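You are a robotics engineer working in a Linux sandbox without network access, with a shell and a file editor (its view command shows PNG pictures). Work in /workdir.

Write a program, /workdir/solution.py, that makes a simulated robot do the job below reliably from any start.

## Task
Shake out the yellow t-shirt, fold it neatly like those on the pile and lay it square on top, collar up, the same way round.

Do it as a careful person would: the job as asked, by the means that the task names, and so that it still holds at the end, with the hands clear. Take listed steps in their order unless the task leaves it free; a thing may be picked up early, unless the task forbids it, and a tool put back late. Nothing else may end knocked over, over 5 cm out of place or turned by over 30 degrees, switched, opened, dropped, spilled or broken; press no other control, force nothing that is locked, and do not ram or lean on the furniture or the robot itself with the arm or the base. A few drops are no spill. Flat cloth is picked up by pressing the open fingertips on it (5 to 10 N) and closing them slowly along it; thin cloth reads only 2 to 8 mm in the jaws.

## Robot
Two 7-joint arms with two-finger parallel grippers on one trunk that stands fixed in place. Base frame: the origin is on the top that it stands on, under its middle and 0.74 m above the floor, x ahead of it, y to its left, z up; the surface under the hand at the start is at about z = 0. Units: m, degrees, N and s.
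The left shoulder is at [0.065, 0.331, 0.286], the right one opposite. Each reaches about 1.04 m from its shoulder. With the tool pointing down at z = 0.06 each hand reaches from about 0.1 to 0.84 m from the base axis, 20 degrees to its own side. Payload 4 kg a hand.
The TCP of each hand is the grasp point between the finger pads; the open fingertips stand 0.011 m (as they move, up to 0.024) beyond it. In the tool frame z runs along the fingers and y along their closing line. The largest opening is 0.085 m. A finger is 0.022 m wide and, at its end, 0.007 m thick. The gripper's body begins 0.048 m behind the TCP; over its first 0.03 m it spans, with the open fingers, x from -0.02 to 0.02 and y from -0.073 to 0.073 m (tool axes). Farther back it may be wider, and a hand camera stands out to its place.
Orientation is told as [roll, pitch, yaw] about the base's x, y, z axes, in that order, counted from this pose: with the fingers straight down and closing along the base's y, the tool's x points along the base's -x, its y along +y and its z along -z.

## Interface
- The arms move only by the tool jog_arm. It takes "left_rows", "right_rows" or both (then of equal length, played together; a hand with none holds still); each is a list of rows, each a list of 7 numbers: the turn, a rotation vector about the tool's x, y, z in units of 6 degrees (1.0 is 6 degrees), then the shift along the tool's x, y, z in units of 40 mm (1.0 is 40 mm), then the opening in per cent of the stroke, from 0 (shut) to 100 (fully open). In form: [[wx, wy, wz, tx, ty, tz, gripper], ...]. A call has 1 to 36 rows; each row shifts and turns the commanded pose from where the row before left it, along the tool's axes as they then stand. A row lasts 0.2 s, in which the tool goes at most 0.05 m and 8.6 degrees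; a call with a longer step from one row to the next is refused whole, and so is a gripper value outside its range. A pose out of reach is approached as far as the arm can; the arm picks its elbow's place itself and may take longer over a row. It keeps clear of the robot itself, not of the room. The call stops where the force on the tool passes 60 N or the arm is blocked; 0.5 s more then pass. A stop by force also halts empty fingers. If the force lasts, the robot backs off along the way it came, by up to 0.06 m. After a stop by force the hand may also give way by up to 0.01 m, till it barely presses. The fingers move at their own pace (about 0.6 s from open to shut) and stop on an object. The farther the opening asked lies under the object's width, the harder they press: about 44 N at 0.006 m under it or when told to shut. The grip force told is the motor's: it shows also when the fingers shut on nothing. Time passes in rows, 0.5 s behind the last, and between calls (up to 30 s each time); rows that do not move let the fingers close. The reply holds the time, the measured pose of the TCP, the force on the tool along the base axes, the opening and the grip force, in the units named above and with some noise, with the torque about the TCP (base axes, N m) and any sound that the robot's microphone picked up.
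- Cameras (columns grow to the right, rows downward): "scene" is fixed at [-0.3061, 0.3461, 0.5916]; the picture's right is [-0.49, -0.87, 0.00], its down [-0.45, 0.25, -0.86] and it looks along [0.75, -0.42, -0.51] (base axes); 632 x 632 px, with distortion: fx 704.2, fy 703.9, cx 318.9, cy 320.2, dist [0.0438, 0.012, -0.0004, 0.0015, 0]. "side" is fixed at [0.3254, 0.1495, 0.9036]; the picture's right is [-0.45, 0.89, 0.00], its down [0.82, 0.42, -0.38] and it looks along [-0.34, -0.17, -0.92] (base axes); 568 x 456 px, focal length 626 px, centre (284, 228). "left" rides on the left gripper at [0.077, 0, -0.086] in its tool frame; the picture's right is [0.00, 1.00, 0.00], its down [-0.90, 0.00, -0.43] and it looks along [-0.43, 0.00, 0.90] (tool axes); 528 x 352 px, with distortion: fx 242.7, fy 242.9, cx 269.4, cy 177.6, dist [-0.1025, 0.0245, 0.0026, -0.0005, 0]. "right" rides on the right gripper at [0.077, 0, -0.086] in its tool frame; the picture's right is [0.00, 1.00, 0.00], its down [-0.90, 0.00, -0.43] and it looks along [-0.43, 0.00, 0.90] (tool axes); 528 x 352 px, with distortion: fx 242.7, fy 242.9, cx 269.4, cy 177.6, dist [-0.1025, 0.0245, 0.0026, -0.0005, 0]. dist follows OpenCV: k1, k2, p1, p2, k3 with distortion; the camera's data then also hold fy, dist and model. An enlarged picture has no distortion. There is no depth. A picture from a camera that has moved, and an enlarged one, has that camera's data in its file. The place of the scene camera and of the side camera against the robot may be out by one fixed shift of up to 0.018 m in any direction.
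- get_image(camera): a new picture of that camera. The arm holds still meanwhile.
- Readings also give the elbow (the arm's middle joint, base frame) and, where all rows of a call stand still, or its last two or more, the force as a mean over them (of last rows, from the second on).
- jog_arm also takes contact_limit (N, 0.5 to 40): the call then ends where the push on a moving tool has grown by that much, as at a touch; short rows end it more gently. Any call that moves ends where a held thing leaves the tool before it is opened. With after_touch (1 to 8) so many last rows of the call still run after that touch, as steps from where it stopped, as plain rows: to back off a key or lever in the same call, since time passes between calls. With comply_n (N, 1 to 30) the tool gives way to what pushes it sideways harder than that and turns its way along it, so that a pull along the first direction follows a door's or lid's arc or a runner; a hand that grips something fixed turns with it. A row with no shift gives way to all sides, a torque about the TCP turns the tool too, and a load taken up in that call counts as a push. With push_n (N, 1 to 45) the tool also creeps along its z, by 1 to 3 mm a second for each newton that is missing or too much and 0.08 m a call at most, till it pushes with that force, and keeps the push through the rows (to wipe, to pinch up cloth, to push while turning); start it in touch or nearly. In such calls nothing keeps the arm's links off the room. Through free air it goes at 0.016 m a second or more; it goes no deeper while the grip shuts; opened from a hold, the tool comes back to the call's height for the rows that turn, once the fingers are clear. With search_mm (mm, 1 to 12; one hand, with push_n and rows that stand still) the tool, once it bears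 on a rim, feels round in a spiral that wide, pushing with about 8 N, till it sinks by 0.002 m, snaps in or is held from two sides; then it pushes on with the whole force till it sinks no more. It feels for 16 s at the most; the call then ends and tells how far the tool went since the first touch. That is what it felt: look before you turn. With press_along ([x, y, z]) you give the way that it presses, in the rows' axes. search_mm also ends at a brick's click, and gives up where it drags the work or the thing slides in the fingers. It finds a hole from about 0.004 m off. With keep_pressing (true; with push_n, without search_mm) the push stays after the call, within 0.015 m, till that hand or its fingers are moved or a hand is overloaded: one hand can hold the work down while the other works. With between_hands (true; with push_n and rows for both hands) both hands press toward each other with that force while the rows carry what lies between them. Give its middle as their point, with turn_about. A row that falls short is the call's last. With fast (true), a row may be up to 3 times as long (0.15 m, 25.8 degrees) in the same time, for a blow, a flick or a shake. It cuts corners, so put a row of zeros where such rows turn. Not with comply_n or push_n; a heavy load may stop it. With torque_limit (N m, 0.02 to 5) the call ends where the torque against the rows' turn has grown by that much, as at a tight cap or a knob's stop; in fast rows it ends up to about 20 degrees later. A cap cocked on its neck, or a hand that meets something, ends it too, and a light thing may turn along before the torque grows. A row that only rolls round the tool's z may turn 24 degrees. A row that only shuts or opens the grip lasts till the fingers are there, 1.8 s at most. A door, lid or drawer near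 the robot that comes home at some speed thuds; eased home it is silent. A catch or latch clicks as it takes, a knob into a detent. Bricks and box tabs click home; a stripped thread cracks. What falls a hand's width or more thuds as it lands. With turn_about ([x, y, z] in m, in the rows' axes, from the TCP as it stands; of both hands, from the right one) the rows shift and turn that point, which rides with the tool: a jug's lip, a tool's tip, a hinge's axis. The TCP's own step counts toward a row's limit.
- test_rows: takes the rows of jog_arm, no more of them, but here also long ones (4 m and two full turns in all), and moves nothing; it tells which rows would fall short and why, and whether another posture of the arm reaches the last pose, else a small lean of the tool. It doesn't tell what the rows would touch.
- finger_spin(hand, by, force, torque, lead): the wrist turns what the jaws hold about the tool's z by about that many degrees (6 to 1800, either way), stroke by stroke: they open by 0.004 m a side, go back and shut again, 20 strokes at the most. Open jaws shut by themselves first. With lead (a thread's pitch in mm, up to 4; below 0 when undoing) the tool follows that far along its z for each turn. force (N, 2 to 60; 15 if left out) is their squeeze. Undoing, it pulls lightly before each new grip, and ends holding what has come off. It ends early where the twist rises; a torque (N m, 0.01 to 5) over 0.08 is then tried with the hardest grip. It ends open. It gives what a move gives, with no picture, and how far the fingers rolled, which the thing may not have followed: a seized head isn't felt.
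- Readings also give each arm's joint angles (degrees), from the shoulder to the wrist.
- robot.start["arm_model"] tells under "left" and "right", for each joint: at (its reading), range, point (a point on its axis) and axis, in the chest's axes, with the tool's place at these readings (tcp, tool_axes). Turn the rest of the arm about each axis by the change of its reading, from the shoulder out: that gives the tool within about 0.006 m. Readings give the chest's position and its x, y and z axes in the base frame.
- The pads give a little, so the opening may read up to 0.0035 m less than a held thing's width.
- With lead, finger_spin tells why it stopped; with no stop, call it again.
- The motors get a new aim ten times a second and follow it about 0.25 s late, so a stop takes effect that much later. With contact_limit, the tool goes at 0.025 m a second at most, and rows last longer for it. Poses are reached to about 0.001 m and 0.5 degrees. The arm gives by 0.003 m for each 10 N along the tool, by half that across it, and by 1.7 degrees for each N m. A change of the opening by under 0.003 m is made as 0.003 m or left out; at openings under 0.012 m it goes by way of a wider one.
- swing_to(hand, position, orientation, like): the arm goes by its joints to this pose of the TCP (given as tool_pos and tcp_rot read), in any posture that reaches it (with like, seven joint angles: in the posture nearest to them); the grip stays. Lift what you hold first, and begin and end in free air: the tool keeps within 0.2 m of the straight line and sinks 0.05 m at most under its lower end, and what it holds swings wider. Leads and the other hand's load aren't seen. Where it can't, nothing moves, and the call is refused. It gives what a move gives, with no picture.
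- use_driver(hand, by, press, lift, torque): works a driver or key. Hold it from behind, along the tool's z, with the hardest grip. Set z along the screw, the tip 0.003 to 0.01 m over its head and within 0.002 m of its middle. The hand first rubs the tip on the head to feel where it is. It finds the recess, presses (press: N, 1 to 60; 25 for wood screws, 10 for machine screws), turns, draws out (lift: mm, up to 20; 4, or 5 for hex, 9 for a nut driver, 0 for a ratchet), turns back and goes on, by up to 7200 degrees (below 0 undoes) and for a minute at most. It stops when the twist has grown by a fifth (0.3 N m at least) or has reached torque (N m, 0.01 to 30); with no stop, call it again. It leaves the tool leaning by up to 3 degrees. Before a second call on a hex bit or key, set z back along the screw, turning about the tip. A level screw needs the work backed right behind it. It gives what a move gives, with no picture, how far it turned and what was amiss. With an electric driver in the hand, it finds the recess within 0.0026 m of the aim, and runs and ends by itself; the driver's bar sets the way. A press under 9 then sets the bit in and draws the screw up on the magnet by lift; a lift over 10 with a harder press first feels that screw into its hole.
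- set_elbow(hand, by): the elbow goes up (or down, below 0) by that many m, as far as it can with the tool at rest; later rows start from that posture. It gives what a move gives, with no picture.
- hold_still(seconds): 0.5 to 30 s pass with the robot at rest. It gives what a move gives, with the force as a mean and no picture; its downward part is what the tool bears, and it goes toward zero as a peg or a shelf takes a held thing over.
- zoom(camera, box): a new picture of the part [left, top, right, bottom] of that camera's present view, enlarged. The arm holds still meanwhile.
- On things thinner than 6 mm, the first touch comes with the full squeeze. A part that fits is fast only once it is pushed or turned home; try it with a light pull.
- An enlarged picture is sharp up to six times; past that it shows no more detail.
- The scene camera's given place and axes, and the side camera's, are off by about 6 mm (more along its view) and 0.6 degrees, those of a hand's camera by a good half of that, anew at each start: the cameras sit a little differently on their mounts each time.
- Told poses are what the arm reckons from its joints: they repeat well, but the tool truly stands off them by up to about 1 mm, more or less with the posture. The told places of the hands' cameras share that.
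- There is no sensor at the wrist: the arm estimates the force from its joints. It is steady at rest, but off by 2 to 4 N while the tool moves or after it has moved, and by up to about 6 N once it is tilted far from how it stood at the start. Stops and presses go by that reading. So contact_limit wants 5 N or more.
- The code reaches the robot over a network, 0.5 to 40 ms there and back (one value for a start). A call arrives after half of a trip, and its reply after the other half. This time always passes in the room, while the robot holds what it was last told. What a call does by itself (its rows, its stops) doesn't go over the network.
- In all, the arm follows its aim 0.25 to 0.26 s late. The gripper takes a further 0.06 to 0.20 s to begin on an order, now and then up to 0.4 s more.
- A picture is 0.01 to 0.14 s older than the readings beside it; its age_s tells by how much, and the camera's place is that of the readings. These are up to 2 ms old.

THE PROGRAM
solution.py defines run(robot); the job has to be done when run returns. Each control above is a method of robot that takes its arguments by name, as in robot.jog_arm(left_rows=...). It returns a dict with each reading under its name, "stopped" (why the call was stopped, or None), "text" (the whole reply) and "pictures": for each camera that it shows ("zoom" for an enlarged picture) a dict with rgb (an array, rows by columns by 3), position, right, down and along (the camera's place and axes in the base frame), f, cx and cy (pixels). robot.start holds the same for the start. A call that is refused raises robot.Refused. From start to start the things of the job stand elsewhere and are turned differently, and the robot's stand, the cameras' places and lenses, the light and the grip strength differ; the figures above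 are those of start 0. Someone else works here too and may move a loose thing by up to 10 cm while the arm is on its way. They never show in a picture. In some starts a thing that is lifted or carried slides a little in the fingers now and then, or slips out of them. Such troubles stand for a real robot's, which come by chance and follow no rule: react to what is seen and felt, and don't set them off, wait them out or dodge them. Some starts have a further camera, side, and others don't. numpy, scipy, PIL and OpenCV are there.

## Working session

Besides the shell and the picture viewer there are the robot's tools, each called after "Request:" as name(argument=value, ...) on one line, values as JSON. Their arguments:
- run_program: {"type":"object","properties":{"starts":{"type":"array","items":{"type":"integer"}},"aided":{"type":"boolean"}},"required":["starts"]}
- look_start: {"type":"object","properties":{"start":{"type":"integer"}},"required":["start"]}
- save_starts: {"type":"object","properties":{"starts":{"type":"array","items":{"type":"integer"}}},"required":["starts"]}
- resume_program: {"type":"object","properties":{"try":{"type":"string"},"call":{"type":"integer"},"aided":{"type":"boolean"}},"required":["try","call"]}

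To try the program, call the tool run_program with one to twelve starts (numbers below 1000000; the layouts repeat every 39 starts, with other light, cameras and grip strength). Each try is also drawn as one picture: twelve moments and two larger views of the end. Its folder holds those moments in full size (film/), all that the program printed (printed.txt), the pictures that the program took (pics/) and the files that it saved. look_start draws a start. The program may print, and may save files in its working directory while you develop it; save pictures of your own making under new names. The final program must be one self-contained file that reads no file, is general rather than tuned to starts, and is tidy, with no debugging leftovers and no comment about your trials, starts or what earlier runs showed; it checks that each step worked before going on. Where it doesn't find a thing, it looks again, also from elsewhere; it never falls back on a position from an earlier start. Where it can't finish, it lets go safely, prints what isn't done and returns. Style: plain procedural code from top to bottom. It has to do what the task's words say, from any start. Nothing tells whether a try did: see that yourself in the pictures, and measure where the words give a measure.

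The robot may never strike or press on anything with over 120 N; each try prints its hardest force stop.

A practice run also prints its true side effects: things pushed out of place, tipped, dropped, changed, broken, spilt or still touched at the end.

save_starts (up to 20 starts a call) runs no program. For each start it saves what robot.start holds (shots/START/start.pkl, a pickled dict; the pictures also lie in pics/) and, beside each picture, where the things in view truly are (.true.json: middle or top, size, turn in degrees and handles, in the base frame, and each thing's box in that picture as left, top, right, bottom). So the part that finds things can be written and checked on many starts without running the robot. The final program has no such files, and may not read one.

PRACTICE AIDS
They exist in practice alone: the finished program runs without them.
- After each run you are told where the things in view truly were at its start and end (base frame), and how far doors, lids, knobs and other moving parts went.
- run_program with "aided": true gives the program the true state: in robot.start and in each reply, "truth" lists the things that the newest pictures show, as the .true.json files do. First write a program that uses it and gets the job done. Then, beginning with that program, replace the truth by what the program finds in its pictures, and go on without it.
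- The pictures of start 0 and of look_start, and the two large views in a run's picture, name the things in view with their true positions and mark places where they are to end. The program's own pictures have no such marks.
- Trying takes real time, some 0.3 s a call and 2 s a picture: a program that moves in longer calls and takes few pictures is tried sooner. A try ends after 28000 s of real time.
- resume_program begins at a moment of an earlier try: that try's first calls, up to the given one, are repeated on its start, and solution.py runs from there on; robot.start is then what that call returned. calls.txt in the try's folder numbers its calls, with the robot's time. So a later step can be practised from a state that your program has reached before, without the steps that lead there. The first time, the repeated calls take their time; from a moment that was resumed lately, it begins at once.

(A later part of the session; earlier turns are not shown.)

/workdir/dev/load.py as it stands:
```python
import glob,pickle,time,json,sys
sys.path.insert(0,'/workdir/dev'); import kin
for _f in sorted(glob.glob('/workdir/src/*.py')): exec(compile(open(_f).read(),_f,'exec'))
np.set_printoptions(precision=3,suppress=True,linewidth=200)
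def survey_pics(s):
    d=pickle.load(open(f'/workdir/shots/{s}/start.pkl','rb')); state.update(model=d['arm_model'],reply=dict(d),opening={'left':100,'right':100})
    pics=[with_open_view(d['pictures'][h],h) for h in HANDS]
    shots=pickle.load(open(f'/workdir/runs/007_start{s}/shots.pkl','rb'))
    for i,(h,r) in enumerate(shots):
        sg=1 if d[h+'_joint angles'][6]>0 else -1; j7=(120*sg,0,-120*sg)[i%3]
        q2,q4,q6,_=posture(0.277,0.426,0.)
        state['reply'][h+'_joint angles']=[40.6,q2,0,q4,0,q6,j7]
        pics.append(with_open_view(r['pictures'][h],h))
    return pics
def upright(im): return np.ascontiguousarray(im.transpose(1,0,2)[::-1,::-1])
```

```bash
cd /workdir; cat src/70_fold.py
```

```text
# ---------------------------------------------------------------- folding

SHOULDERS, HEM_GOAL, TAKE_UP = 0.459, 0.45, 0.006  # from the hem: the shoulders, and where it comes to lie; cloth lost in a fold
PARCEL_BITE, PARCEL_GRIPS, PARCEL_SLOPE, ALL_LAYERS = 0.045, 0.08, 12.0, 0.005  # taking the folded shirt by its open end
PARCEL_DRAG, PARCEL_DROP, PARCEL_SWEEP, PARCEL_SPREAD = 0.015, 0.022, 0.03, 0.004  # laying it on the pile


def leaning_apart(paths):
    """Tilt two hands that work close together so that their wrists stand farther apart than their fingers."""
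    apart = paths[0][..., :2] - paths[1][..., :2]
    for path, sign in zip(paths, (-1, 1)):
        path[..., 3:5] += sign * 7 * direction(apart) * (length(apart) < 0.22)[..., None]
    return paths


def folding(frames, starts, ends, layers, shares=np.linspace(0, 1, 9)):
    """For each grip a path over an arc from its start to its end, both given in the frames."""
    paths = []
    for start, end in zip(starts, ends):
        places = placed(frames, start + (1 - np.cos(np.pi * shares))[:, None] / 2 * (end - start))
        heights = 0.4 * length(end - start) * np.sin(np.pi * shares) + layers * shares
        paths.append(poses(places, heights, frames[:, 2:] + bearing(end - start), 0.0, EDGE_SLOPE * (1 - shares)))
    return leaning_apart(paths)


def side_fold(points, side, bite=BITE):
    """Starts and ends of the grips inside two points of the outline that turn one side in."""
    starts = np.array(points) - [0, side * bite]
    return starts, starts * [1, -1] + [0, side * (state["pile"]["size"][1] + 2 * TAKE_UP)]


def hem_fold(hem, right, left, bite=BITE):
    """Starts and ends of the grips that bring the hem up to the shoulders."""
    starts = np.array([[hem + bite, left - 0.025], [hem + bite, right + 0.025]])
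    return starts, starts * [-1, 1] + [hem + HEM_GOAL, 0]


def carrying(frames, hang, parcel):
    """Ways to lift a parcel of this length by grips beside the frames and to lay it on the pile the other way up."""
    pile, arc = state["pile"], np.radians([90, 70, 50, 30, 0])
    top = pile["height"] + RIM
    ahead = np.r_[-PARCEL_DRAG, hang * np.cos(arc) - PARCEL_DRAG * np.sin(arc), hang + PARCEL_SWEEP] - parcel / 2
    heights = np.r_[0, 0.08, hang, [top + hang + 0.04] * 4, top + np.maximum(hang * np.sin(arc), PARCEL_DROP), top + PARCEL_DROP]
    lift, lay = placed(frames, [[0, 0], [-0.02, 0], [-hang / 2, 0]]), placed(pile["frame"], np.c_[ahead, 0 * ahead])
    share, aloft = np.r_[0, 0, 0, 0.25, 0.5, 0.75, np.ones(7)], np.r_[0, 0.5, np.ones(11)]
    between = lift[:, -1:] + share[3:6, None] * (lay[0] - lift[:, -1:])
    middles, ways = np.concatenate([lift, between, np.broadcast_to(lay, (len(frames), 7, 2))], 1), []
    for more in (0, 360, -360):
        jaws = frames[:, 2:] + share * (wrapped(pile["frame"][2] - frames[:, 2:] - 180) + more)
        halves = (PARCEL_GRIPS + PARCEL_SPREAD * aloft[:, None]) * unit(jaws + 90)
        ways.append(leaning_apart([poses(middles + side * halves, heights, jaws, 0.0, PARCEL_SLOPE * (aloft - 1)) for side in (1, -1)]))
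    return ways


def flat_cost(frames, footprint, carried):
    """Cost of laying the shirt down by its hem in each of the frames, of folding it there and of taking it off."""
    half = state["pile"]["size"][1] / 2
    folds = [side_fold([[0.022, side * HALF_WIDTH], SLEEVE_END * [1, side]], side) for side in (1, -1)] + [hem_fold(0.0, -half, half)]
    jobs = [folding(frames, *fold, 0.014, np.array([0.0, 1.0])) for fold in folds]
    jobs.append([poses(placed(frames, [[BITE, side], [LENGTH + DRAG, side]]), np.array([0, LENGTH + 0.07]), frames[:, 2:]) for side in (0.15, -0.15)])
    grips = joined(placed(frames, [[SHOULDERS - PARCEL_BITE, 0]])[:, 0], frames[:, 2])
    carries = carrying(grips, SHOULDERS / 2 - PARCEL_BITE, SHOULDERS / 2)
    costs = [8 * cramped(placed(frames, footprint)).max(-1), *map(job_cost, jobs + [[path[:, :1] for path in carries[0]]])]
    cost = np.max(costs, 0) + 0.1 * np.sum(costs, 0) + 0.5 * cramped(placed(frames, [[SLEEVE_END[0], 0.3], [SLEEVE_END[0], -0.3]])).max(-1)
    return cost + 0.5 * np.min([job_cost(paths) for paths in carries], 0) if carried else cost


def flat_places():
    """Frames in which the flat shirt has room and both hands can fold it and carry it off, and what each costs."""
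    footprint = np.vstack([lattice(np.linspace(-0.01, LENGTH - 0.03, 10), np.linspace(-HALF_WIDTH, HALF_WIDTH, 8)),
                           lattice([0.28], [-0.2, 0.2]), lattice(SLEEVE_END[:1], [-0.23, 0.23]), lattice([LENGTH], [-0.05, 0.05])])
    frames = free_frames(footprint, 1200, 2500)[0]
    for nudge in (0.015, 0.007):
        frames = frames[np.argsort(flat_cost(frames, footprint, False))[:50]]
        frames = np.vstack([frames] + [frames + state["dice"].normal(0, nudge, frames.shape) * [1, 1, 300] for _ in range(5)])
    frames = frames[np.argsort(flat_cost(frames, footprint, False))[:80]]
    return frames, 10 * flat_cost(frames, footprint, True)


def fold_over(view, frame, starts, ends, layers):
    paths = within_reach(easiest(share_out(folding(frame[None], starts, ends, layers)))[1])
    onward = direction(np.subtract(*placed(frame, [ends[0], starts[0]])))
    pinch(paths, 52, TWO_LAYERS, -onward, view)
    move({hand: path[1:] for hand, path in paths.items()}, pace=0.035)
    check_hold(HANDS)
    release(HANDS, SWEEP * onward)


def fold_side(view, frame, side):
    outline = local(frame, view["outline"])
    hem, sleeve = (max(outline[np.abs(outline[:, 0] - at) < within], key=lambda point: side * point[1])
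                   for at, within in ((0.03, 0.015), (SLEEVE_END[0], 0.08)))
    fold_over(view, frame, *side_fold([[0.022, hem[1]], sleeve], side, BITE + 0.006 * (state["misses"] % 3)), 0.014)


def fold_hem(view, frame):
    outline = local(frame, view["outline"])
    lower = outline[outline[:, 0] < 0.06]
    hem = np.median(lower[np.abs(lower[:, 1]) < 0.09, 0])
    fold_over(view, frame, *hem_fold(hem, lower[:, 1].min(), lower[:, 1].max(), BITE + 0.006 * (state["misses"] % 3)), 0.022)


def stack(view, frame):
    """Carry the parcel onto the pile."""
    find_pile([])
    (near, right), (far, left) = sides_of(view, frame)
    outline = local(frame, view["outline"]) - [0, (left + right) / 2]
    edge = min(outline[np.abs(outline[:, 1] - side * PARCEL_GRIPS) < 0.008, 0].max() for side in (1, -1))
    grips = np.r_[placed(frame, [[edge - PARCEL_BITE, (left + right) / 2]])[0], frame[2]]
    paths = within_reach(easiest(sum(map(share_out, carrying(grips[None], edge - PARCEL_BITE - near, far - near)), []))[1])
    pinch(paths, 78, ALL_LAYERS, unit(frame[2]), view)
    move({hand: path[1:7] for hand, path in paths.items()}, pace=0.035)
    check_hold(HANDS)
    state["expected"] = ROOM[length(ROOM - state["pile"]["frame"][:2]) < 0.17]
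    move({hand: path[7:-1] for hand, path in paths.items()}, pace=0.025)
    release(HANDS, PARCEL_SWEEP * unit(state["pile"]["frame"][2]))


def fold_and_stack(view, frame):
    """Fold both sides and then the lower half onto the shirt's back, checking each fold, and stack the parcel."""
    half = state["pile"]["size"][1] / 2
    shapes = [FLAT, [[0, -1], [1, half]], [[0, -half], [1, half]], [[HEM_GOAL / 2, -half], [1, half]]]
    made = 0
    for _ in range(10):
        try:
            if made == 3:
                return stack(view, frame)
            if made == 2:
                fold_hem(view, frame)
            else:
                fold_side(view, frame, 1 - 2 * made)
        except Trouble as trouble:
            print("trying again:", trouble)
            let_go()
        view = look_at_shirt(state["expected"], 0.008 + 0.002 * made)
        fits = [fit_shape(view, frame, shape) for shape in shapes[made:made + 2]]
        best = np.argmin([misfit for _, misfit in fits])
        (frame, misfit), made = fits[best], made + best
        if misfit > 0.026:
            break
    raise Trouble("the shirt could not be folded and stacked")


def check_stack():
    """Make sure that the shirt lies square on the pile, with its chest up and its collar at the right end."""
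    pile = state["pile"]
    view = look_at_shirt(state["expected"], pile["height"] + 0.015)
    sides, outline, mark = sides_of(view, pile["frame"]), local(pile["frame"], view["outline"]), chest_print(view)
    if max(np.abs(sides - [[-0.5], [0.5]] * pile["size"]).max(), np.abs(sides[1] - sides[0] - pile["size"]).max()) > 0.022:
        raise Trouble("the shirt does not lie square on the pile")
    if np.max([sides[0] - outline.min(0), outline.max(0) - sides[1]]) > 0.018:
        raise Trouble("a part of the shirt sticks out")
    if mark is None or length(local(pile["frame"], mark) - [-0.06, 0]) > 0.04:
        raise Trouble("the collar does not show in the middle on top")


# ---------------------------------------------------------------- the job

def get_bearings():
    """Learn where the table, the pile and the shirt are, and where there is room for folding."""
    pictures = survey()
    map_table(pictures)
    find_pile(pictures)
    feel_pile()
    find_pile([])
    state["expected"] = ROOM[morph(shirt_patch(pictures, ROOM, 0.03, 3)[3], cv2.MORPH_DILATE, 7)]
    state["flat places"] = flat_places()


def run(robot):
    state.update(robot=robot, reply=robot.start, model=robot.start["arm_model"], opening=dict.fromkeys(HANDS, 100.0),
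                 dice=np.random.default_rng(0), misses=0)
    for _ in range(6):
        state["holds"] = []
        try:
            if "flat places" not in state:
                get_bearings()
            fold_and_stack(*spread_out())
            check_stack()
            print("The yellow shirt lies folded on the pile.")
            return
        except Trouble as trouble:
            print("not done:", trouble)
            let_go()
        if state["reply"]["t"] > TIME_LIMIT:
            break
    print("The job is not done: the yellow shirt does not lie neatly folded on the pile.")
```

```bash
cd /workdir; cat src/30_see.py src/40_room.py
```

```text
# ---------------------------------------------------------------- pictures and top views

def project(picture, points):
    """Column, row and depth of base frame points in a picture."""
    offset = points - np.asarray(picture["position"])
    depth = offset @ np.asarray(picture["along"])
    x = offset @ np.asarray(picture["right"]) / np.maximum(depth, 1e-3)
    y = offset @ np.asarray(picture["down"]) / np.maximum(depth, 1e-3)
    k1, k2, p1, p2, k3 = picture.get("dist", np.zeros(5))
    r2 = np.minimum(x * x + y * y, 3.0)
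    gain = 1 + r2 * (k1 + r2 * (k2 + r2 * k3))
    column = picture["cx"] + picture["f"] * (x * gain + 2 * p1 * x * y + p2 * (r2 + 2 * x * x))
    row = picture["cy"] + picture.get("fy", picture["f"]) * (y * gain + p1 * (r2 + 2 * y * y) + 2 * p2 * x * y)
    return np.where(depth > 0.02, column, -1e4), np.where(depth > 0.02, row, -1e4), depth


def arm_points(hand):
    """Foot, shoulder, elbow, wrist, flange and TCP of an arm as it stands."""
    model = state["model"][hand]
    turn, shift, points = np.eye(3), np.array(state["reply"]["chest position"]), []
    for point, axis, at, angle in zip(model["point"], model["axis"], model["at"], state["reply"][hand + "_joint angles"]):
        points.append(turn @ point + shift)
        joint = Rotation.from_rotvec(direction(np.array(axis)) * (angle - at), degrees=True).as_matrix()
        shift, turn = shift + turn @ (point - joint @ point), turn @ joint
    return np.array([points[0] * [1, 1, 0], points[1], points[3], points[5], points[6], turn @ model["tcp"] + shift])


def with_open_view(picture, hand):
    """A hand camera's picture with, for each pixel, how far it lies from what the robot itself hides."""
    clear = np.ones(picture["rgb"].shape[:2], np.uint8)
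    fingers = np.array([[2, 2], [2, 0.2], [0.62, 0.2], [0.5, 0.11], [0.27, 0.11], [0.3, 0.52]])
    fingers = np.vstack([fingers, fingers[::-1] * [-1, 1]])
    cv2.fillPoly(clear, [np.int32(fingers * picture["f"] + [picture["cx"], picture["cy"]])], 0)
    links = list(POST)
    for arm in HANDS:
        points = arm_points(arm)
        links += list(zip(points, points[1:], (0.055, 0.06) if arm == hand else (0.055, 0.06, 0.055, 0.085, 0.095)))
    for start, end, radius in links:
        for column, row, depth in zip(*project(picture, np.linspace(start, end, 24))):
            slant = np.hypot(column - picture["cx"], row - picture["cy"]) / picture["f"]
            if depth > 0.06 and slant < 1.6:
                cv2.circle(clear, (int(column), int(row)), int(picture["f"] * radius / depth * np.hypot(1, slant)), 0, -1)
    return dict(picture, open=cv2.distanceTransform(np.pad(clear, 1), cv2.DIST_L2, 3)[1:-1, 1:-1])


def snap(hand):
    return with_open_view(state["robot"].get_image(camera=hand)["pictures"][hand], hand)


def grid(frame, half, cell):
    """Table places of a square top view whose columns run ahead and whose rows run to the left in a frame."""
    steps = (np.arange(round(2 * half / cell)) + 0.5) * cell - half
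    return placed(np.asarray(frame, float), lattice(steps, steps)[:, ::-1]).reshape(len(steps), len(steps), 2)


def sight(picture, places, height):
    """Column and row of the places in a picture, and how well it shows them: 1 from straight above, 0 not at all."""
    points = joined(places, height)
    column, row, _ = (part.astype(np.float32) for part in project(picture, points))
    steep = (picture["position"][2] - height) / length(points - picture["position"])
    return column, row, np.minimum(cv2.remap(picture["open"], column, row, cv2.INTER_NEAREST) / 8, 1) * steep ** 2


def top_view(pictures, places, height):
    """Colours of the places at this height, each from the picture that shows it best, and how well that is."""
    colours, best = np.zeros(places.shape[:2] + (3,), np.uint8), np.zeros(places.shape[:2])
    for picture in pictures:
        column, row, worth = sight(picture, places, height)
        colours[worth > best] = cv2.remap(picture["rgb"], column, row, cv2.INTER_LINEAR)[worth > best]
        best = np.maximum(best, worth)
    return colours, best


def viewpoint(places, had, height):
    """The hand and the pose that add most to how well the places have been seen."""
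    plans = []
    for hand in HANDS:
        views = lattice(np.arange(-165, 166, 7.5), np.arange(0.2, 0.7, 0.06), [height], np.arange(-140, 141, 35))
        views = polar_poses(hand, *views.T, 100.0)
        axes = tool_axes(hand, views)
        rays = joined(places, 0.0) - (views[:, :3] + axes @ [0.077, 0, -0.097])[:, None]
        right, down, along = np.einsum("npi,nij,kj->knp", rays, axes, [[0, 1, 0], [-0.9, 0, -0.43], [-0.43, 0, 0.9]])
        shown = (np.abs(right) < 0.95 * along) & (down > -0.66 * along) & (down < 0.06 * along)
        gain = over(shown * direction(rays)[..., 2] ** 2 - had).mean(-1)
        away = length(views[:, :3] - where(hand)[:3]) + np.abs(views[:, 5] - where(hand)[5]) / 300
        worth = gain * (1 - 0.1 * away) - 5 * strain(hand, views)
        plans.append((worth.max(), hand, views[worth.argmax()]))
    return max(plans, key=lambda plan: plan[0])[1:]


def cover(places, pictures=(), enough=0.6, height=0.46):
    """Add pictures from above until they show all these places well, or no better ones can be had."""
    pictures, places = list(pictures), places[::len(places) // 150 + 1]
    had = top_view(pictures, places[None], 0.0)[1][0]
    for _ in range(4):
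        missing = np.sum(had < enough)
        if missing <= 0.01 * len(places):
            break
        hand, view = viewpoint(places, np.where(had < enough, had, 0.3 + 0.7 * had), height)
        go_to({hand: view[None]})
        pictures.append(snap(hand))
        before, had = had, top_view(pictures, places[None], 0.0)[1][0]
        if np.sum((had - before)[before < enough]) < 0.03 * missing:
            break
    return pictures


def tints(colours):
    """Shares of red, green and blue in each cell's light."""
    smooth = cv2.GaussianBlur(colours.astype(np.float32), (3, 3), 0) + 1.0
    return np.moveaxis(smooth / smooth.sum(-1, keepdims=True), -1, 0)


def is_yellow(colours, bluest=0.17):
    red, green, blue = tints(colours)
    return (blue < bluest) & (green > 0.55 * red) & (green < 1.15 * red) & (colours.max(-1) > 20)


def is_red(colours):
    red, green, blue = tints(colours)
    return (red > 0.43) & (green < 0.68 * red) & (blue > 0.55 * green) & (colours.max(-1) > 15)


def morph(mask, operation, size):
    return cv2.morphologyEx(mask.astype(np.uint8), operation, cv2.getStructuringElement(cv2.MORPH_ELLIPSE, (size, size))) > 0


def outline_of(mask):
    """Columns and rows round the largest patch of a mask, anticlockwise as seen from above."""
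    outlines = cv2.findContours(mask.astype(np.uint8), cv2.RETR_EXTERNAL, cv2.CHAIN_APPROX_NONE)[0]
    return max(outlines, key=cv2.contourArea)[::-1, 0] if outlines else np.zeros((1, 2), np.int32)


def filled(outline, shape):
    return cv2.fillPoly(np.zeros(shape, np.uint8), [np.int32(outline)], 1) > 0


def depth_inside(mask, cell):
    """Distance to a mask's outline: above zero inside it, below zero outside."""
    mask = mask.astype(np.uint8)
    return (cv2.distanceTransform(mask, cv2.DIST_L2, 5) - cv2.distanceTransform(1 - mask, cv2.DIST_L2, 5)) * cell


def box_round(places, near):
    """Frame and size of the least rectangle round places, with its bearing as near as can be to the one given."""
    turn = near + (cv2.minAreaRect(np.float32(places))[2] - near + 45) % 90 - 45
    inside = local(np.array([0, 0, turn]), places)
    return np.r_[placed(np.array([0, 0, turn]), [(inside.min(0) + inside.max(0)) / 2])[0], turn], np.ptp(inside, axis=0)


# ---------------------------------------------------------------- the table and the pile

ROOM_HALF, ROOM_CELL, CELL = 1.3, 0.01, 0.002
ROOM = grid([0, 0, 0], ROOM_HALF, ROOM_CELL)
RIM = 0.005  # the outline of a folded shirt lies this far under its top


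def read_map(name, places):
    cells = np.clip(((places + ROOM_HALF) / ROOM_CELL).astype(int), 0, len(ROOM) - 1)
    return state[name][cells[..., 1], cells[..., 0]]


def beyond_box(frame, size, places):
    """How far places lie outside a rectangle; below zero inside it."""
    return (np.abs(local(frame, places)) - size / 2).max(-1)


def survey():
    """Pictures all round, from just ahead of the trunk."""
    pictures = [with_open_view(state["reply"]["pictures"][hand], hand) for hand in HANDS]
    for hand in HANDS:
        way = np.sign(twist_of(hand, where(hand)) + 0.01)
        for twist in (120 * way, 0, -120 * way):
            swing(hand, polar_poses(hand, -40 * SIDE[hand], 0.277, 0.43, twist, 100.0))
            pictures.append(snap(hand))
    return pictures


def map_table(pictures):
    """Note how far each place lies from the table's edges, and from those of them that may have a wall."""
    blue_votes, pale_votes, looks = np.zeros((3,) + ROOM.shape[:2])
    for picture in pictures:
        colours, worth = top_view([picture], ROOM, 0.0)
        red, green, blue = tints(colours)
        seen = (worth > 0) & (colours.max(-1) > 15)
        blue_votes += seen & (blue > red) & (blue > green - 0.02)
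        pale_votes += seen & (red > green) & (green > blue) & (red < 0.44)
        looks += seen
    column, row = outline_of(morph(blue_votes > 0.4 * looks, cv2.MORPH_OPEN, 5)).T
    frame, size = box_round(ROOM[row, column], 0.0)
    if size.prod() < 0.4:
        raise Trouble("the table was not found")
    state["edge"], state["wall"] = -beyond_box(frame, size, ROOM), np.ones(looks.shape)
    for axis, sign in product((0, 1), (1, -1)):
        beyond = sign * local(frame, ROOM)[..., axis] - size[axis] / 2
        strip = (beyond > 0.05) & (beyond < 0.3) & (np.abs(local(frame, ROOM)[..., 1 - axis]) < size[1 - axis] / 2)
        if looks[strip].sum() < 20 or pale_votes[strip].sum() > 0.35 * looks[strip].sum():
            state["wall"] = np.minimum(state["wall"], -beyond)
    state["unseen"] = (looks == 0) & (state["edge"] > -0.15)
    state["free"] = np.min([state["edge"]] + [length(ROOM - foot) - 0.05 for foot in FOOT.values()]
                           + [gap_to_line(ROOM, np.array([0.0, 0.0]), np.array([-0.1, 0.0])) - 0.05], 0)


def pile_top(pictures, places, height):
    colours, worth = top_view(pictures, places, height)
    return is_red(colours) & (worth > 0) & (read_map("edge", places) > 0.02), worth > 0


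def spot_pile(pictures):
    """Rough middle of what shows of the pile, or None."""
    top = np.any([pile_top([picture], ROOM, 0.05)[0] for picture in pictures], 0)
    top = filled(outline_of(morph(top, cv2.MORPH_OPEN, 3)), top.shape)
    return ROOM[top].mean(0) if top.sum() * ROOM_CELL ** 2 > 0.002 else None


def height_from_two(pictures, places, find):
    """The height at which a patch looks most alike in the two pictures that show it from the farthest apart."""
    showing = [picture for picture in pictures if find([picture], places, 0.05)[0].mean() > 0.06]
    pairs = list(product(showing, showing))
    pair = max(pairs, key=lambda two: length(np.subtract(two[0]["position"], two[1]["position"])[:2]), default=None)
    if pair is None or length(np.subtract(pair[0]["position"], pair[1]["position"])[:2]) < 0.1:
        return None
    heights, unlike = np.arange(0.01, 0.2, 0.003), []
    for height in heights:
        (one, one_seen), (two, two_seen) = (find([picture], places, height) for picture in pair)
        both = one_seen & two_seen
        unlike.append(((one ^ two) & both).sum() / (((one | two) & both).sum() + 1))
    return heights[np.argmin(unlike)]


def creases(colours, is_cloth, near, far):
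    """How much darker each cell of the cloth, blurred over near cells, is than the cloth over far cells around it."""
    light, cloth = np.log(colours.sum(-1) + 9.0), morph(is_cloth(colours), cv2.MORPH_ERODE, 7) * 1.0
    near, far = (cv2.GaussianBlur(light * cloth, (0, 0), blur) / (cv2.GaussianBlur(cloth, (0, 0), blur) + 1e-6) for blur in (near, far))
    return (far - near) * cloth


def collar_mark(pictures, frame, reach, height, is_cloth):
    """How dark a neckline runs inside the end of a folded shirt that lies this far ahead in the frame."""
    dark = np.clip(creases(top_view(pictures, grid(frame, 0.16, CELL), height)[0], is_cloth, 1.5, 3), -0.04, 0.04)
    middles = lattice(reach + np.arange(-0.03, 0.012, CELL), np.arange(-0.014, 0.015, CELL))
    necklines = (middles[:, None] - 0.05 * unit(np.linspace(-60, 60, 40)) + 0.16) / CELL
    return map_coordinates(dark, [necklines[..., 1], necklines[..., 0]], order=1).mean(-1).max()


def measure_pile(pictures, middle):
    """Frame (ahead is the collar), size and height of the pile's top, or None if the pictures leave doubt."""
    places = grid([*middle, 0], 0.25, 2 * CELL)
    height = state["pile"]["height"] if "pile" in state else height_from_two(pictures, places, pile_top)
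    if height is None:
        return None
    places = grid([*middle, 0], 0.25, CELL)
    top, seen = pile_top(pictures, places, height)
    outline = outline_of(morph(top, cv2.MORPH_OPEN, 7))
    frame, size = box_round(places[outline[:, 1], outline[:, 0]], 0.0)
    if size.min() < 0.15 or size.max() > 0.32 or seen[beyond_box(frame, size, places) < 0.01].mean() < 0.98:
        return None
    ends = [np.r_[frame[:2], wrapped(frame[2] + 90 * size.argmax() + turn)] for turn in (0, 180)]
    marks = [collar_mark(pictures, end, size.max() / 2, height, is_red) for end in ends]
    if np.ptp(size) < 0.008 or max(marks) < 1.3 * min(marks):
        return None
    return {"frame": ends[np.argmax(marks)], "size": np.sort(size)[::-1], "height": height}


def find_pile(earlier):
    """Look at the pile from close by, searching for it as long as it doesn't show."""
    pictures, middle = [], state["pile"]["frame"][:2] if "pile" in state else spot_pile(earlier)
    for attempt in range(5):
        if middle is None:
            pictures = cover(ROOM[state["unseen"] | (state["edge"] > 0) & ("pile" in state)], pictures, 0.2)
        else:
            places = ROOM[length(ROOM - middle) < 0.17]
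            pictures = cover(places, [], 0.7, 0.42 - 0.04 * attempt) + pictures[-2:]
        if "pile" not in state:
            earlier = earlier + pictures
            map_table(earlier)
        middle = spot_pile(pictures)
        pile = None if middle is None else measure_pile(earlier + pictures, middle)
        if pile:
            state["pile"] = pile
            return
    raise Trouble("the pile and its collar were not made out")


def feel_pile():
    """Touch the top of the pile to learn its height."""
    pile = state["pile"]
    above = poses(pile["frame"][:2], pile["height"] + 0.035, np.arange(0.0, 180.0, 15.0)[:, None])
    (hand, (pose,)), = easiest(share_out([above]))[1].items()
    go_to({hand: changed(pose, height=pose[2] + 0.08)[None]})
    move({hand: pose})
    move({hand: changed(pose, height=0.015)}, contact_limit=6)
    if state["reply"]["stopped"]:
        pile["height"] = where(hand)[2] - RIM
    move({hand: changed(pose, height=pose[2] + 0.08)})


def cramped(places):
    """How far these places fall short of the room that cloth needs on the table."""
    pile = state["pile"]
    return over(0.015 - np.minimum(read_map("free", places), beyond_box(pile["frame"], pile["size"] + 0.02, places)))


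def clutter(places):
    """Cost of laying cloth on these places, summed over the last axis."""
    short = cramped(places)
    return (short + 5 * over(short - 0.015) + 20 * over(short - 0.03)).sum(-1)


def ground(place):
    """Height of what cloth lies on at a place."""
    pile = state.get("pile")
    return pile["height"] + RIM + 0.003 if pile and beyond_box(pile["frame"], pile["size"], place) < 0.02 else 0.0
```

```bash
cd /workdir; cat src/50_shirt.py; cat dev/views.py
```

```text
# ---------------------------------------------------------------- seeing the shirt

LENGTH, HALF_WIDTH, ARMPIT, SLEEVE_END = 0.475, 0.17, 0.27, np.array([0.365, 0.265])  # a flat shirt, from its hem's middle
HALF_BODY = np.vstack([np.linspace([0, 0.02], [0, 0.14], 5), np.linspace([0.03, HALF_WIDTH], [0.39, HALF_WIDTH], 13),
                       np.linspace([0.43, 0.15], [0.466, 0.07], 5), [[0.465, 0.015]]])
BODY = np.vstack([HALF_BODY, HALF_BODY * [1, -1]])  # points round it, without the sleeves
FLAT = [[0, -1], [1, 1]]  # the least and the most that it may reach ahead and to the left
FRINGE = 0.004  # an outline runs this far outside the cloth


def shirt_patch(pictures, places, height, gaps):
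    colours, worth = top_view(pictures, places, height)
    mask = morph(is_yellow(colours), cv2.MORPH_DILATE, 5) & is_yellow(colours, 0.225) & (read_map("edge", places) > -0.01)
    mask = morph(mask, cv2.MORPH_CLOSE, gaps)
    outline = outline_of(morph(mask, cv2.MORPH_OPEN, 3))
    return colours, worth, outline, filled(outline, mask.shape)


def look_at_shirt(expected, height=0.004):
    """A top view of the whole shirt; it is looked for at the expected places first."""
    pictures = []
    for _ in range(5):
        pictures = cover(expected, pictures)
        _, worth, _, patch = shirt_patch(pictures, ROOM, height, 3)
        if patch.sum() * ROOM_CELL ** 2 < 0.004:
            expected = ROOM[(state["free"] > 0.03) & (worth < 0.6)]
        elif np.mean(worth[morph(patch, cv2.MORPH_DILATE, 5) & (state["free"] > 0.04)] < 0.3) > 0.003:
            expected = ROOM[morph(patch, cv2.MORPH_DILATE, 11) & (state["free"] > 0.03)]
        else:
            break
    if patch.sum() * ROOM_CELL ** 2 < 0.004:
        raise Trouble("the yellow shirt was not found")
    places = grid([*ROOM[patch].mean(0), 0], 0.45, CELL)
    colours, _, outline, mask = shirt_patch(pictures, places, height, 7)
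    state["expected"] = ROOM[morph(patch, cv2.MORPH_DILATE, 7)]
    return {"pictures": pictures, "places": places, "colours": colours, "mask": mask, "height": height,
            "outline": places[outline[:, 1], outline[:, 0]], "depth": depth_inside(mask, CELL), "area": mask.sum() * CELL ** 2}


def depth_at(view, places):
    """How far inside the shirt's outline these places lie."""
    cells = (places - view["places"][0, 0]) / CELL
    return map_coordinates(view["depth"], [cells[..., 1], cells[..., 0]], order=1, mode="nearest")


def has_moved(view, hand):
    """Whether a new picture from this hand disagrees with the top view."""
    places = view["places"][::2, ::2]
    colours, worth = top_view([snap(hand)], places, view["height"])
    depth, yellow = depth_at(view, places), is_yellow(colours)
    red, _, blue = tints(colours)
    wrong = (worth > 0.5) & (yellow & (depth < -0.035) | (blue > red) & (depth > 0.02)) & (read_map("edge", places) > 0)
    return morph(wrong, cv2.MORPH_OPEN, 3).sum() * (2 * CELL) ** 2 > 0.0015


def cloth_share(view, place):
    """How much of the table round a place the shirt covers: a quarter at a square corner, a half at an edge."""
    return view["mask"][length(view["places"] - place) < 0.05].mean()


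def chest_print(view):
    """The middle of the print on the chest, or None if it is not in sight."""
    red, green, blue = tints(view["colours"])
    printed = (view["depth"] > 0.008) & (green > red) & (green > blue + 0.08)
    return view["places"][printed].mean(0) if printed.sum() * CELL ** 2 > 0.0004 else None


def far_ends(view):
    """The two points of the outline that lie farthest apart."""
    points = view["outline"][::2]
    return points[list(np.unravel_index(length(points[:, None] - points).argmax(), (len(points),) * 2))]


def tip_grip(view, tip):
    """Where to pinch a tip of the shirt, deeper after each miss, and the bearing of the jaws across it."""
    near = view["places"][view["mask"] & (length(view["places"] - tip) < 0.045)]
    inward = direction(near.mean(0) - tip)
    return tip + (0.022 + 0.012 * (state["misses"] % 4)) * inward, bearing(inward) + 90


def edges(view):
    """Pairs of neighbouring corners, each with the frame between them that looks into the shirt."""
    outline = view["outline"]
    for ends in sorted({tuple((outline @ unit(turn + np.array([-45, 45])).T).argmax(0)) for turn in range(0, 360, 10)}):
        corners = outline[list(ends)]
        frame = np.r_[corners.mean(0), bearing(corners[1] - corners[0]) + 90]
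        if local(frame, outline)[:, 0].min() > -0.09:
            yield corners, frame


def stitch_mark(view, frame, width):
    """How clearly a line of stitches runs just inside an edge."""
    places = placed(frame, lattice(np.arange(-20, 60) / 1000, np.linspace(-0.42, 0.42, 160) * width)).reshape(80, 160, 2)
    light = np.log(top_view(view["pictures"], places, view["height"])[0].sum(-1) + 9.0)
    light = cv2.GaussianBlur(light, (0, 0), sigmaX=6, sigmaY=1.2)
    ridge = np.minimum(light[:-12], light[12:]) - light[6:-6]
    return np.median((ridge * (np.abs(depth_at(view, places[6:-6]) - 0.019) < 0.009)).max(0))


def find_hem(view, held):
    """Corners and frame of the straight, stitched edge that is as long as a hem, or None; held is where it was laid."""
    best, hem = 0.015, None
    for corners, frame in edges(view):
        width, bow = length(corners[1] - corners[0]), np.abs(depth_at(view, np.linspace(*corners, 20))).max()
        mark = min(stitch_mark(view, frame, width), 0.08) + 0.02 * (held is not None and length(frame[:2] - held) < 0.07)
        mark -= abs(width - 2 * HALF_WIDTH + 0.005) + over(bow - 0.01)
        mark -= 0.3 * over(max(cloth_share(view, corner) for corner in corners) - 0.33)
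        if mark > best:
            best, hem = mark, (corners, frame)
    return hem


def fresh_edge(view):
    """The ends of the longest edge but the one by which the shirt was last held."""
    def worth(edge):
        corners, frame = edge
        turn = wrapped(frame[2] - state["laid"][2])
        stale = abs(turn) < 25 and abs(local(state["laid"], frame[:2])[0]) < 0.1
        return length(corners[1] - corners[0]) - 0.3 * stale - 0.3 * sum(cloth_share(view, corner) for corner in corners)

    return max(edges(view), key=worth, default=[far_ends(view)])[0]


def sleeve_ends(view, hem):
    """The points of the outline that lie farthest out to both sides, away from the hem."""
    return view["outline"][(view["outline"] @ unit(hem[2] + np.array([60, -60])).T).argmax(0)]


def sleeve_reach(view, frame):
    """How far the left and the right sleeve reach out from the shirt's middle."""
    outline = local(frame, view["outline"])
    return (outline[outline[:, 0] > ARMPIT - 0.05, 1:] * [1, -1]).max(0) - FRINGE


def sides_of(view, frame):
    """Where the near and right, and the far and left side of a folded shirt run in a frame."""
    outline = local(frame, view["outline"])
    share = (outline - (outline.min(0) + outline.max(0)) / 2) / np.ptp(outline, axis=0)
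    facing = np.c_[-share, share].argmax(1)
    return np.reshape([np.median(outline[facing == side, side % 2]) for side in range(4)], (2, 2))


def fit_shape(view, frame, limits):
    """The frame near this one in which the body, folded back to the limits, best fits the outline; and the worst misfit."""
    shape = np.clip(BODY, *limits)
    sleeve = (shape[:, 0] > ARMPIT) & (np.abs(shape[:, 1]) == HALF_WIDTH)
    for step in (0.02, 0.006, 0.002, 0.0007):
        frames = frame + lattice(*[np.arange(-5, 6)] * 3) * [step, step, 200 * step]
        depth = depth_at(view, placed(frames, shape)) - FRINGE
        misfit = np.where(sleeve, over(-depth), np.abs(depth))
        best = np.sum(misfit ** 2, -1).argmin()
        frame = frames[best]
    return frame, misfit[best].max()


# contact sheet of top views: python3 dev/views.py out run_dir [run_dir...]
import sys, glob, pickle
exec(open("dev/load.py").read())
def load_view(f):
    d = pickle.load(open(f, "rb"))
    for p in d["pictures"]: p["open"] = np.float32(p["open"])
    return d
def tile(d, half=0.36, px=300, label=""):
    places = grid([*d["middle"], -90], half, 2 * half / px)[::-1]   # x up, y left
    places = np.ascontiguousarray(places)
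    img, _ = top_view(d["pictures"], places, d["height"])
    t = d["truth"].get("yellow t-shirt")
    def pix(p):
        q = local(np.r_[d["middle"], -90], np.array(p[:2]))
        return int((q[0] + half) / (2 * half) * px), int((half - q[1]) / (2 * half) * px)
    img = np.ascontiguousarray(img)
    if t:
        for c, col in zip(t["own_corners"], [(255, 0, 0), (0, 0, 255), (0, 255, 255), (255, 0, 255)]):
            cv2.circle(img, pix(c), 4, col, 1)
        cv2.circle(img, pix(t["neck"]), 4, (255, 255, 255), 1)
    cv2.putText(img, label, (2, 12), 0, 0.42, (255, 255, 255), 1)
    return img
def make_view(d):
    state.update({k: v for k, v in d["room"].items()}); state["pile"] = d["pile"]
    places = grid([*d["middle"], 0], 0.45, CELL)
    colours, _, outline, mask = shirt_patch(d["pictures"], places, d["height"], 7)
    return {"pictures": d["pictures"], "places": places, "colours": colours, "mask": mask, "height": d["height"],
            "outline": places[outline[:, 1], outline[:, 0]], "depth": depth_inside(mask, CELL), "area": mask.sum() * CELL ** 2}
if __name__ == "__main__":
    rows = []
    cols = int(sys.argv[2]); px = int(sys.argv[3])
    tiles = []
    for r in sys.argv[4:]:
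        fs = sorted(glob.glob(r + "/view*.pkl")) if not r.endswith(".pkl") else [r]
        for f in fs:
            d = load_view(f)
            tiles.append(tile(d, px=px, label="%s v%s %s #%d" % (f.split("start")[-1].split("/")[0], f[-6:-4], d["tag"], d["call"])))
        if not r.endswith(".pkl"):
            while len(tiles) % cols: tiles.append(np.zeros_like(tiles[0]))
    while len(tiles) % cols: tiles.append(np.zeros_like(tiles[0]))
    sheet = np.vstack([np.hstack(tiles[i:i + cols]) for i in range(0, len(tiles), cols)])
    cv2.imwrite(sys.argv[1], sheet[..., ::-1])
```

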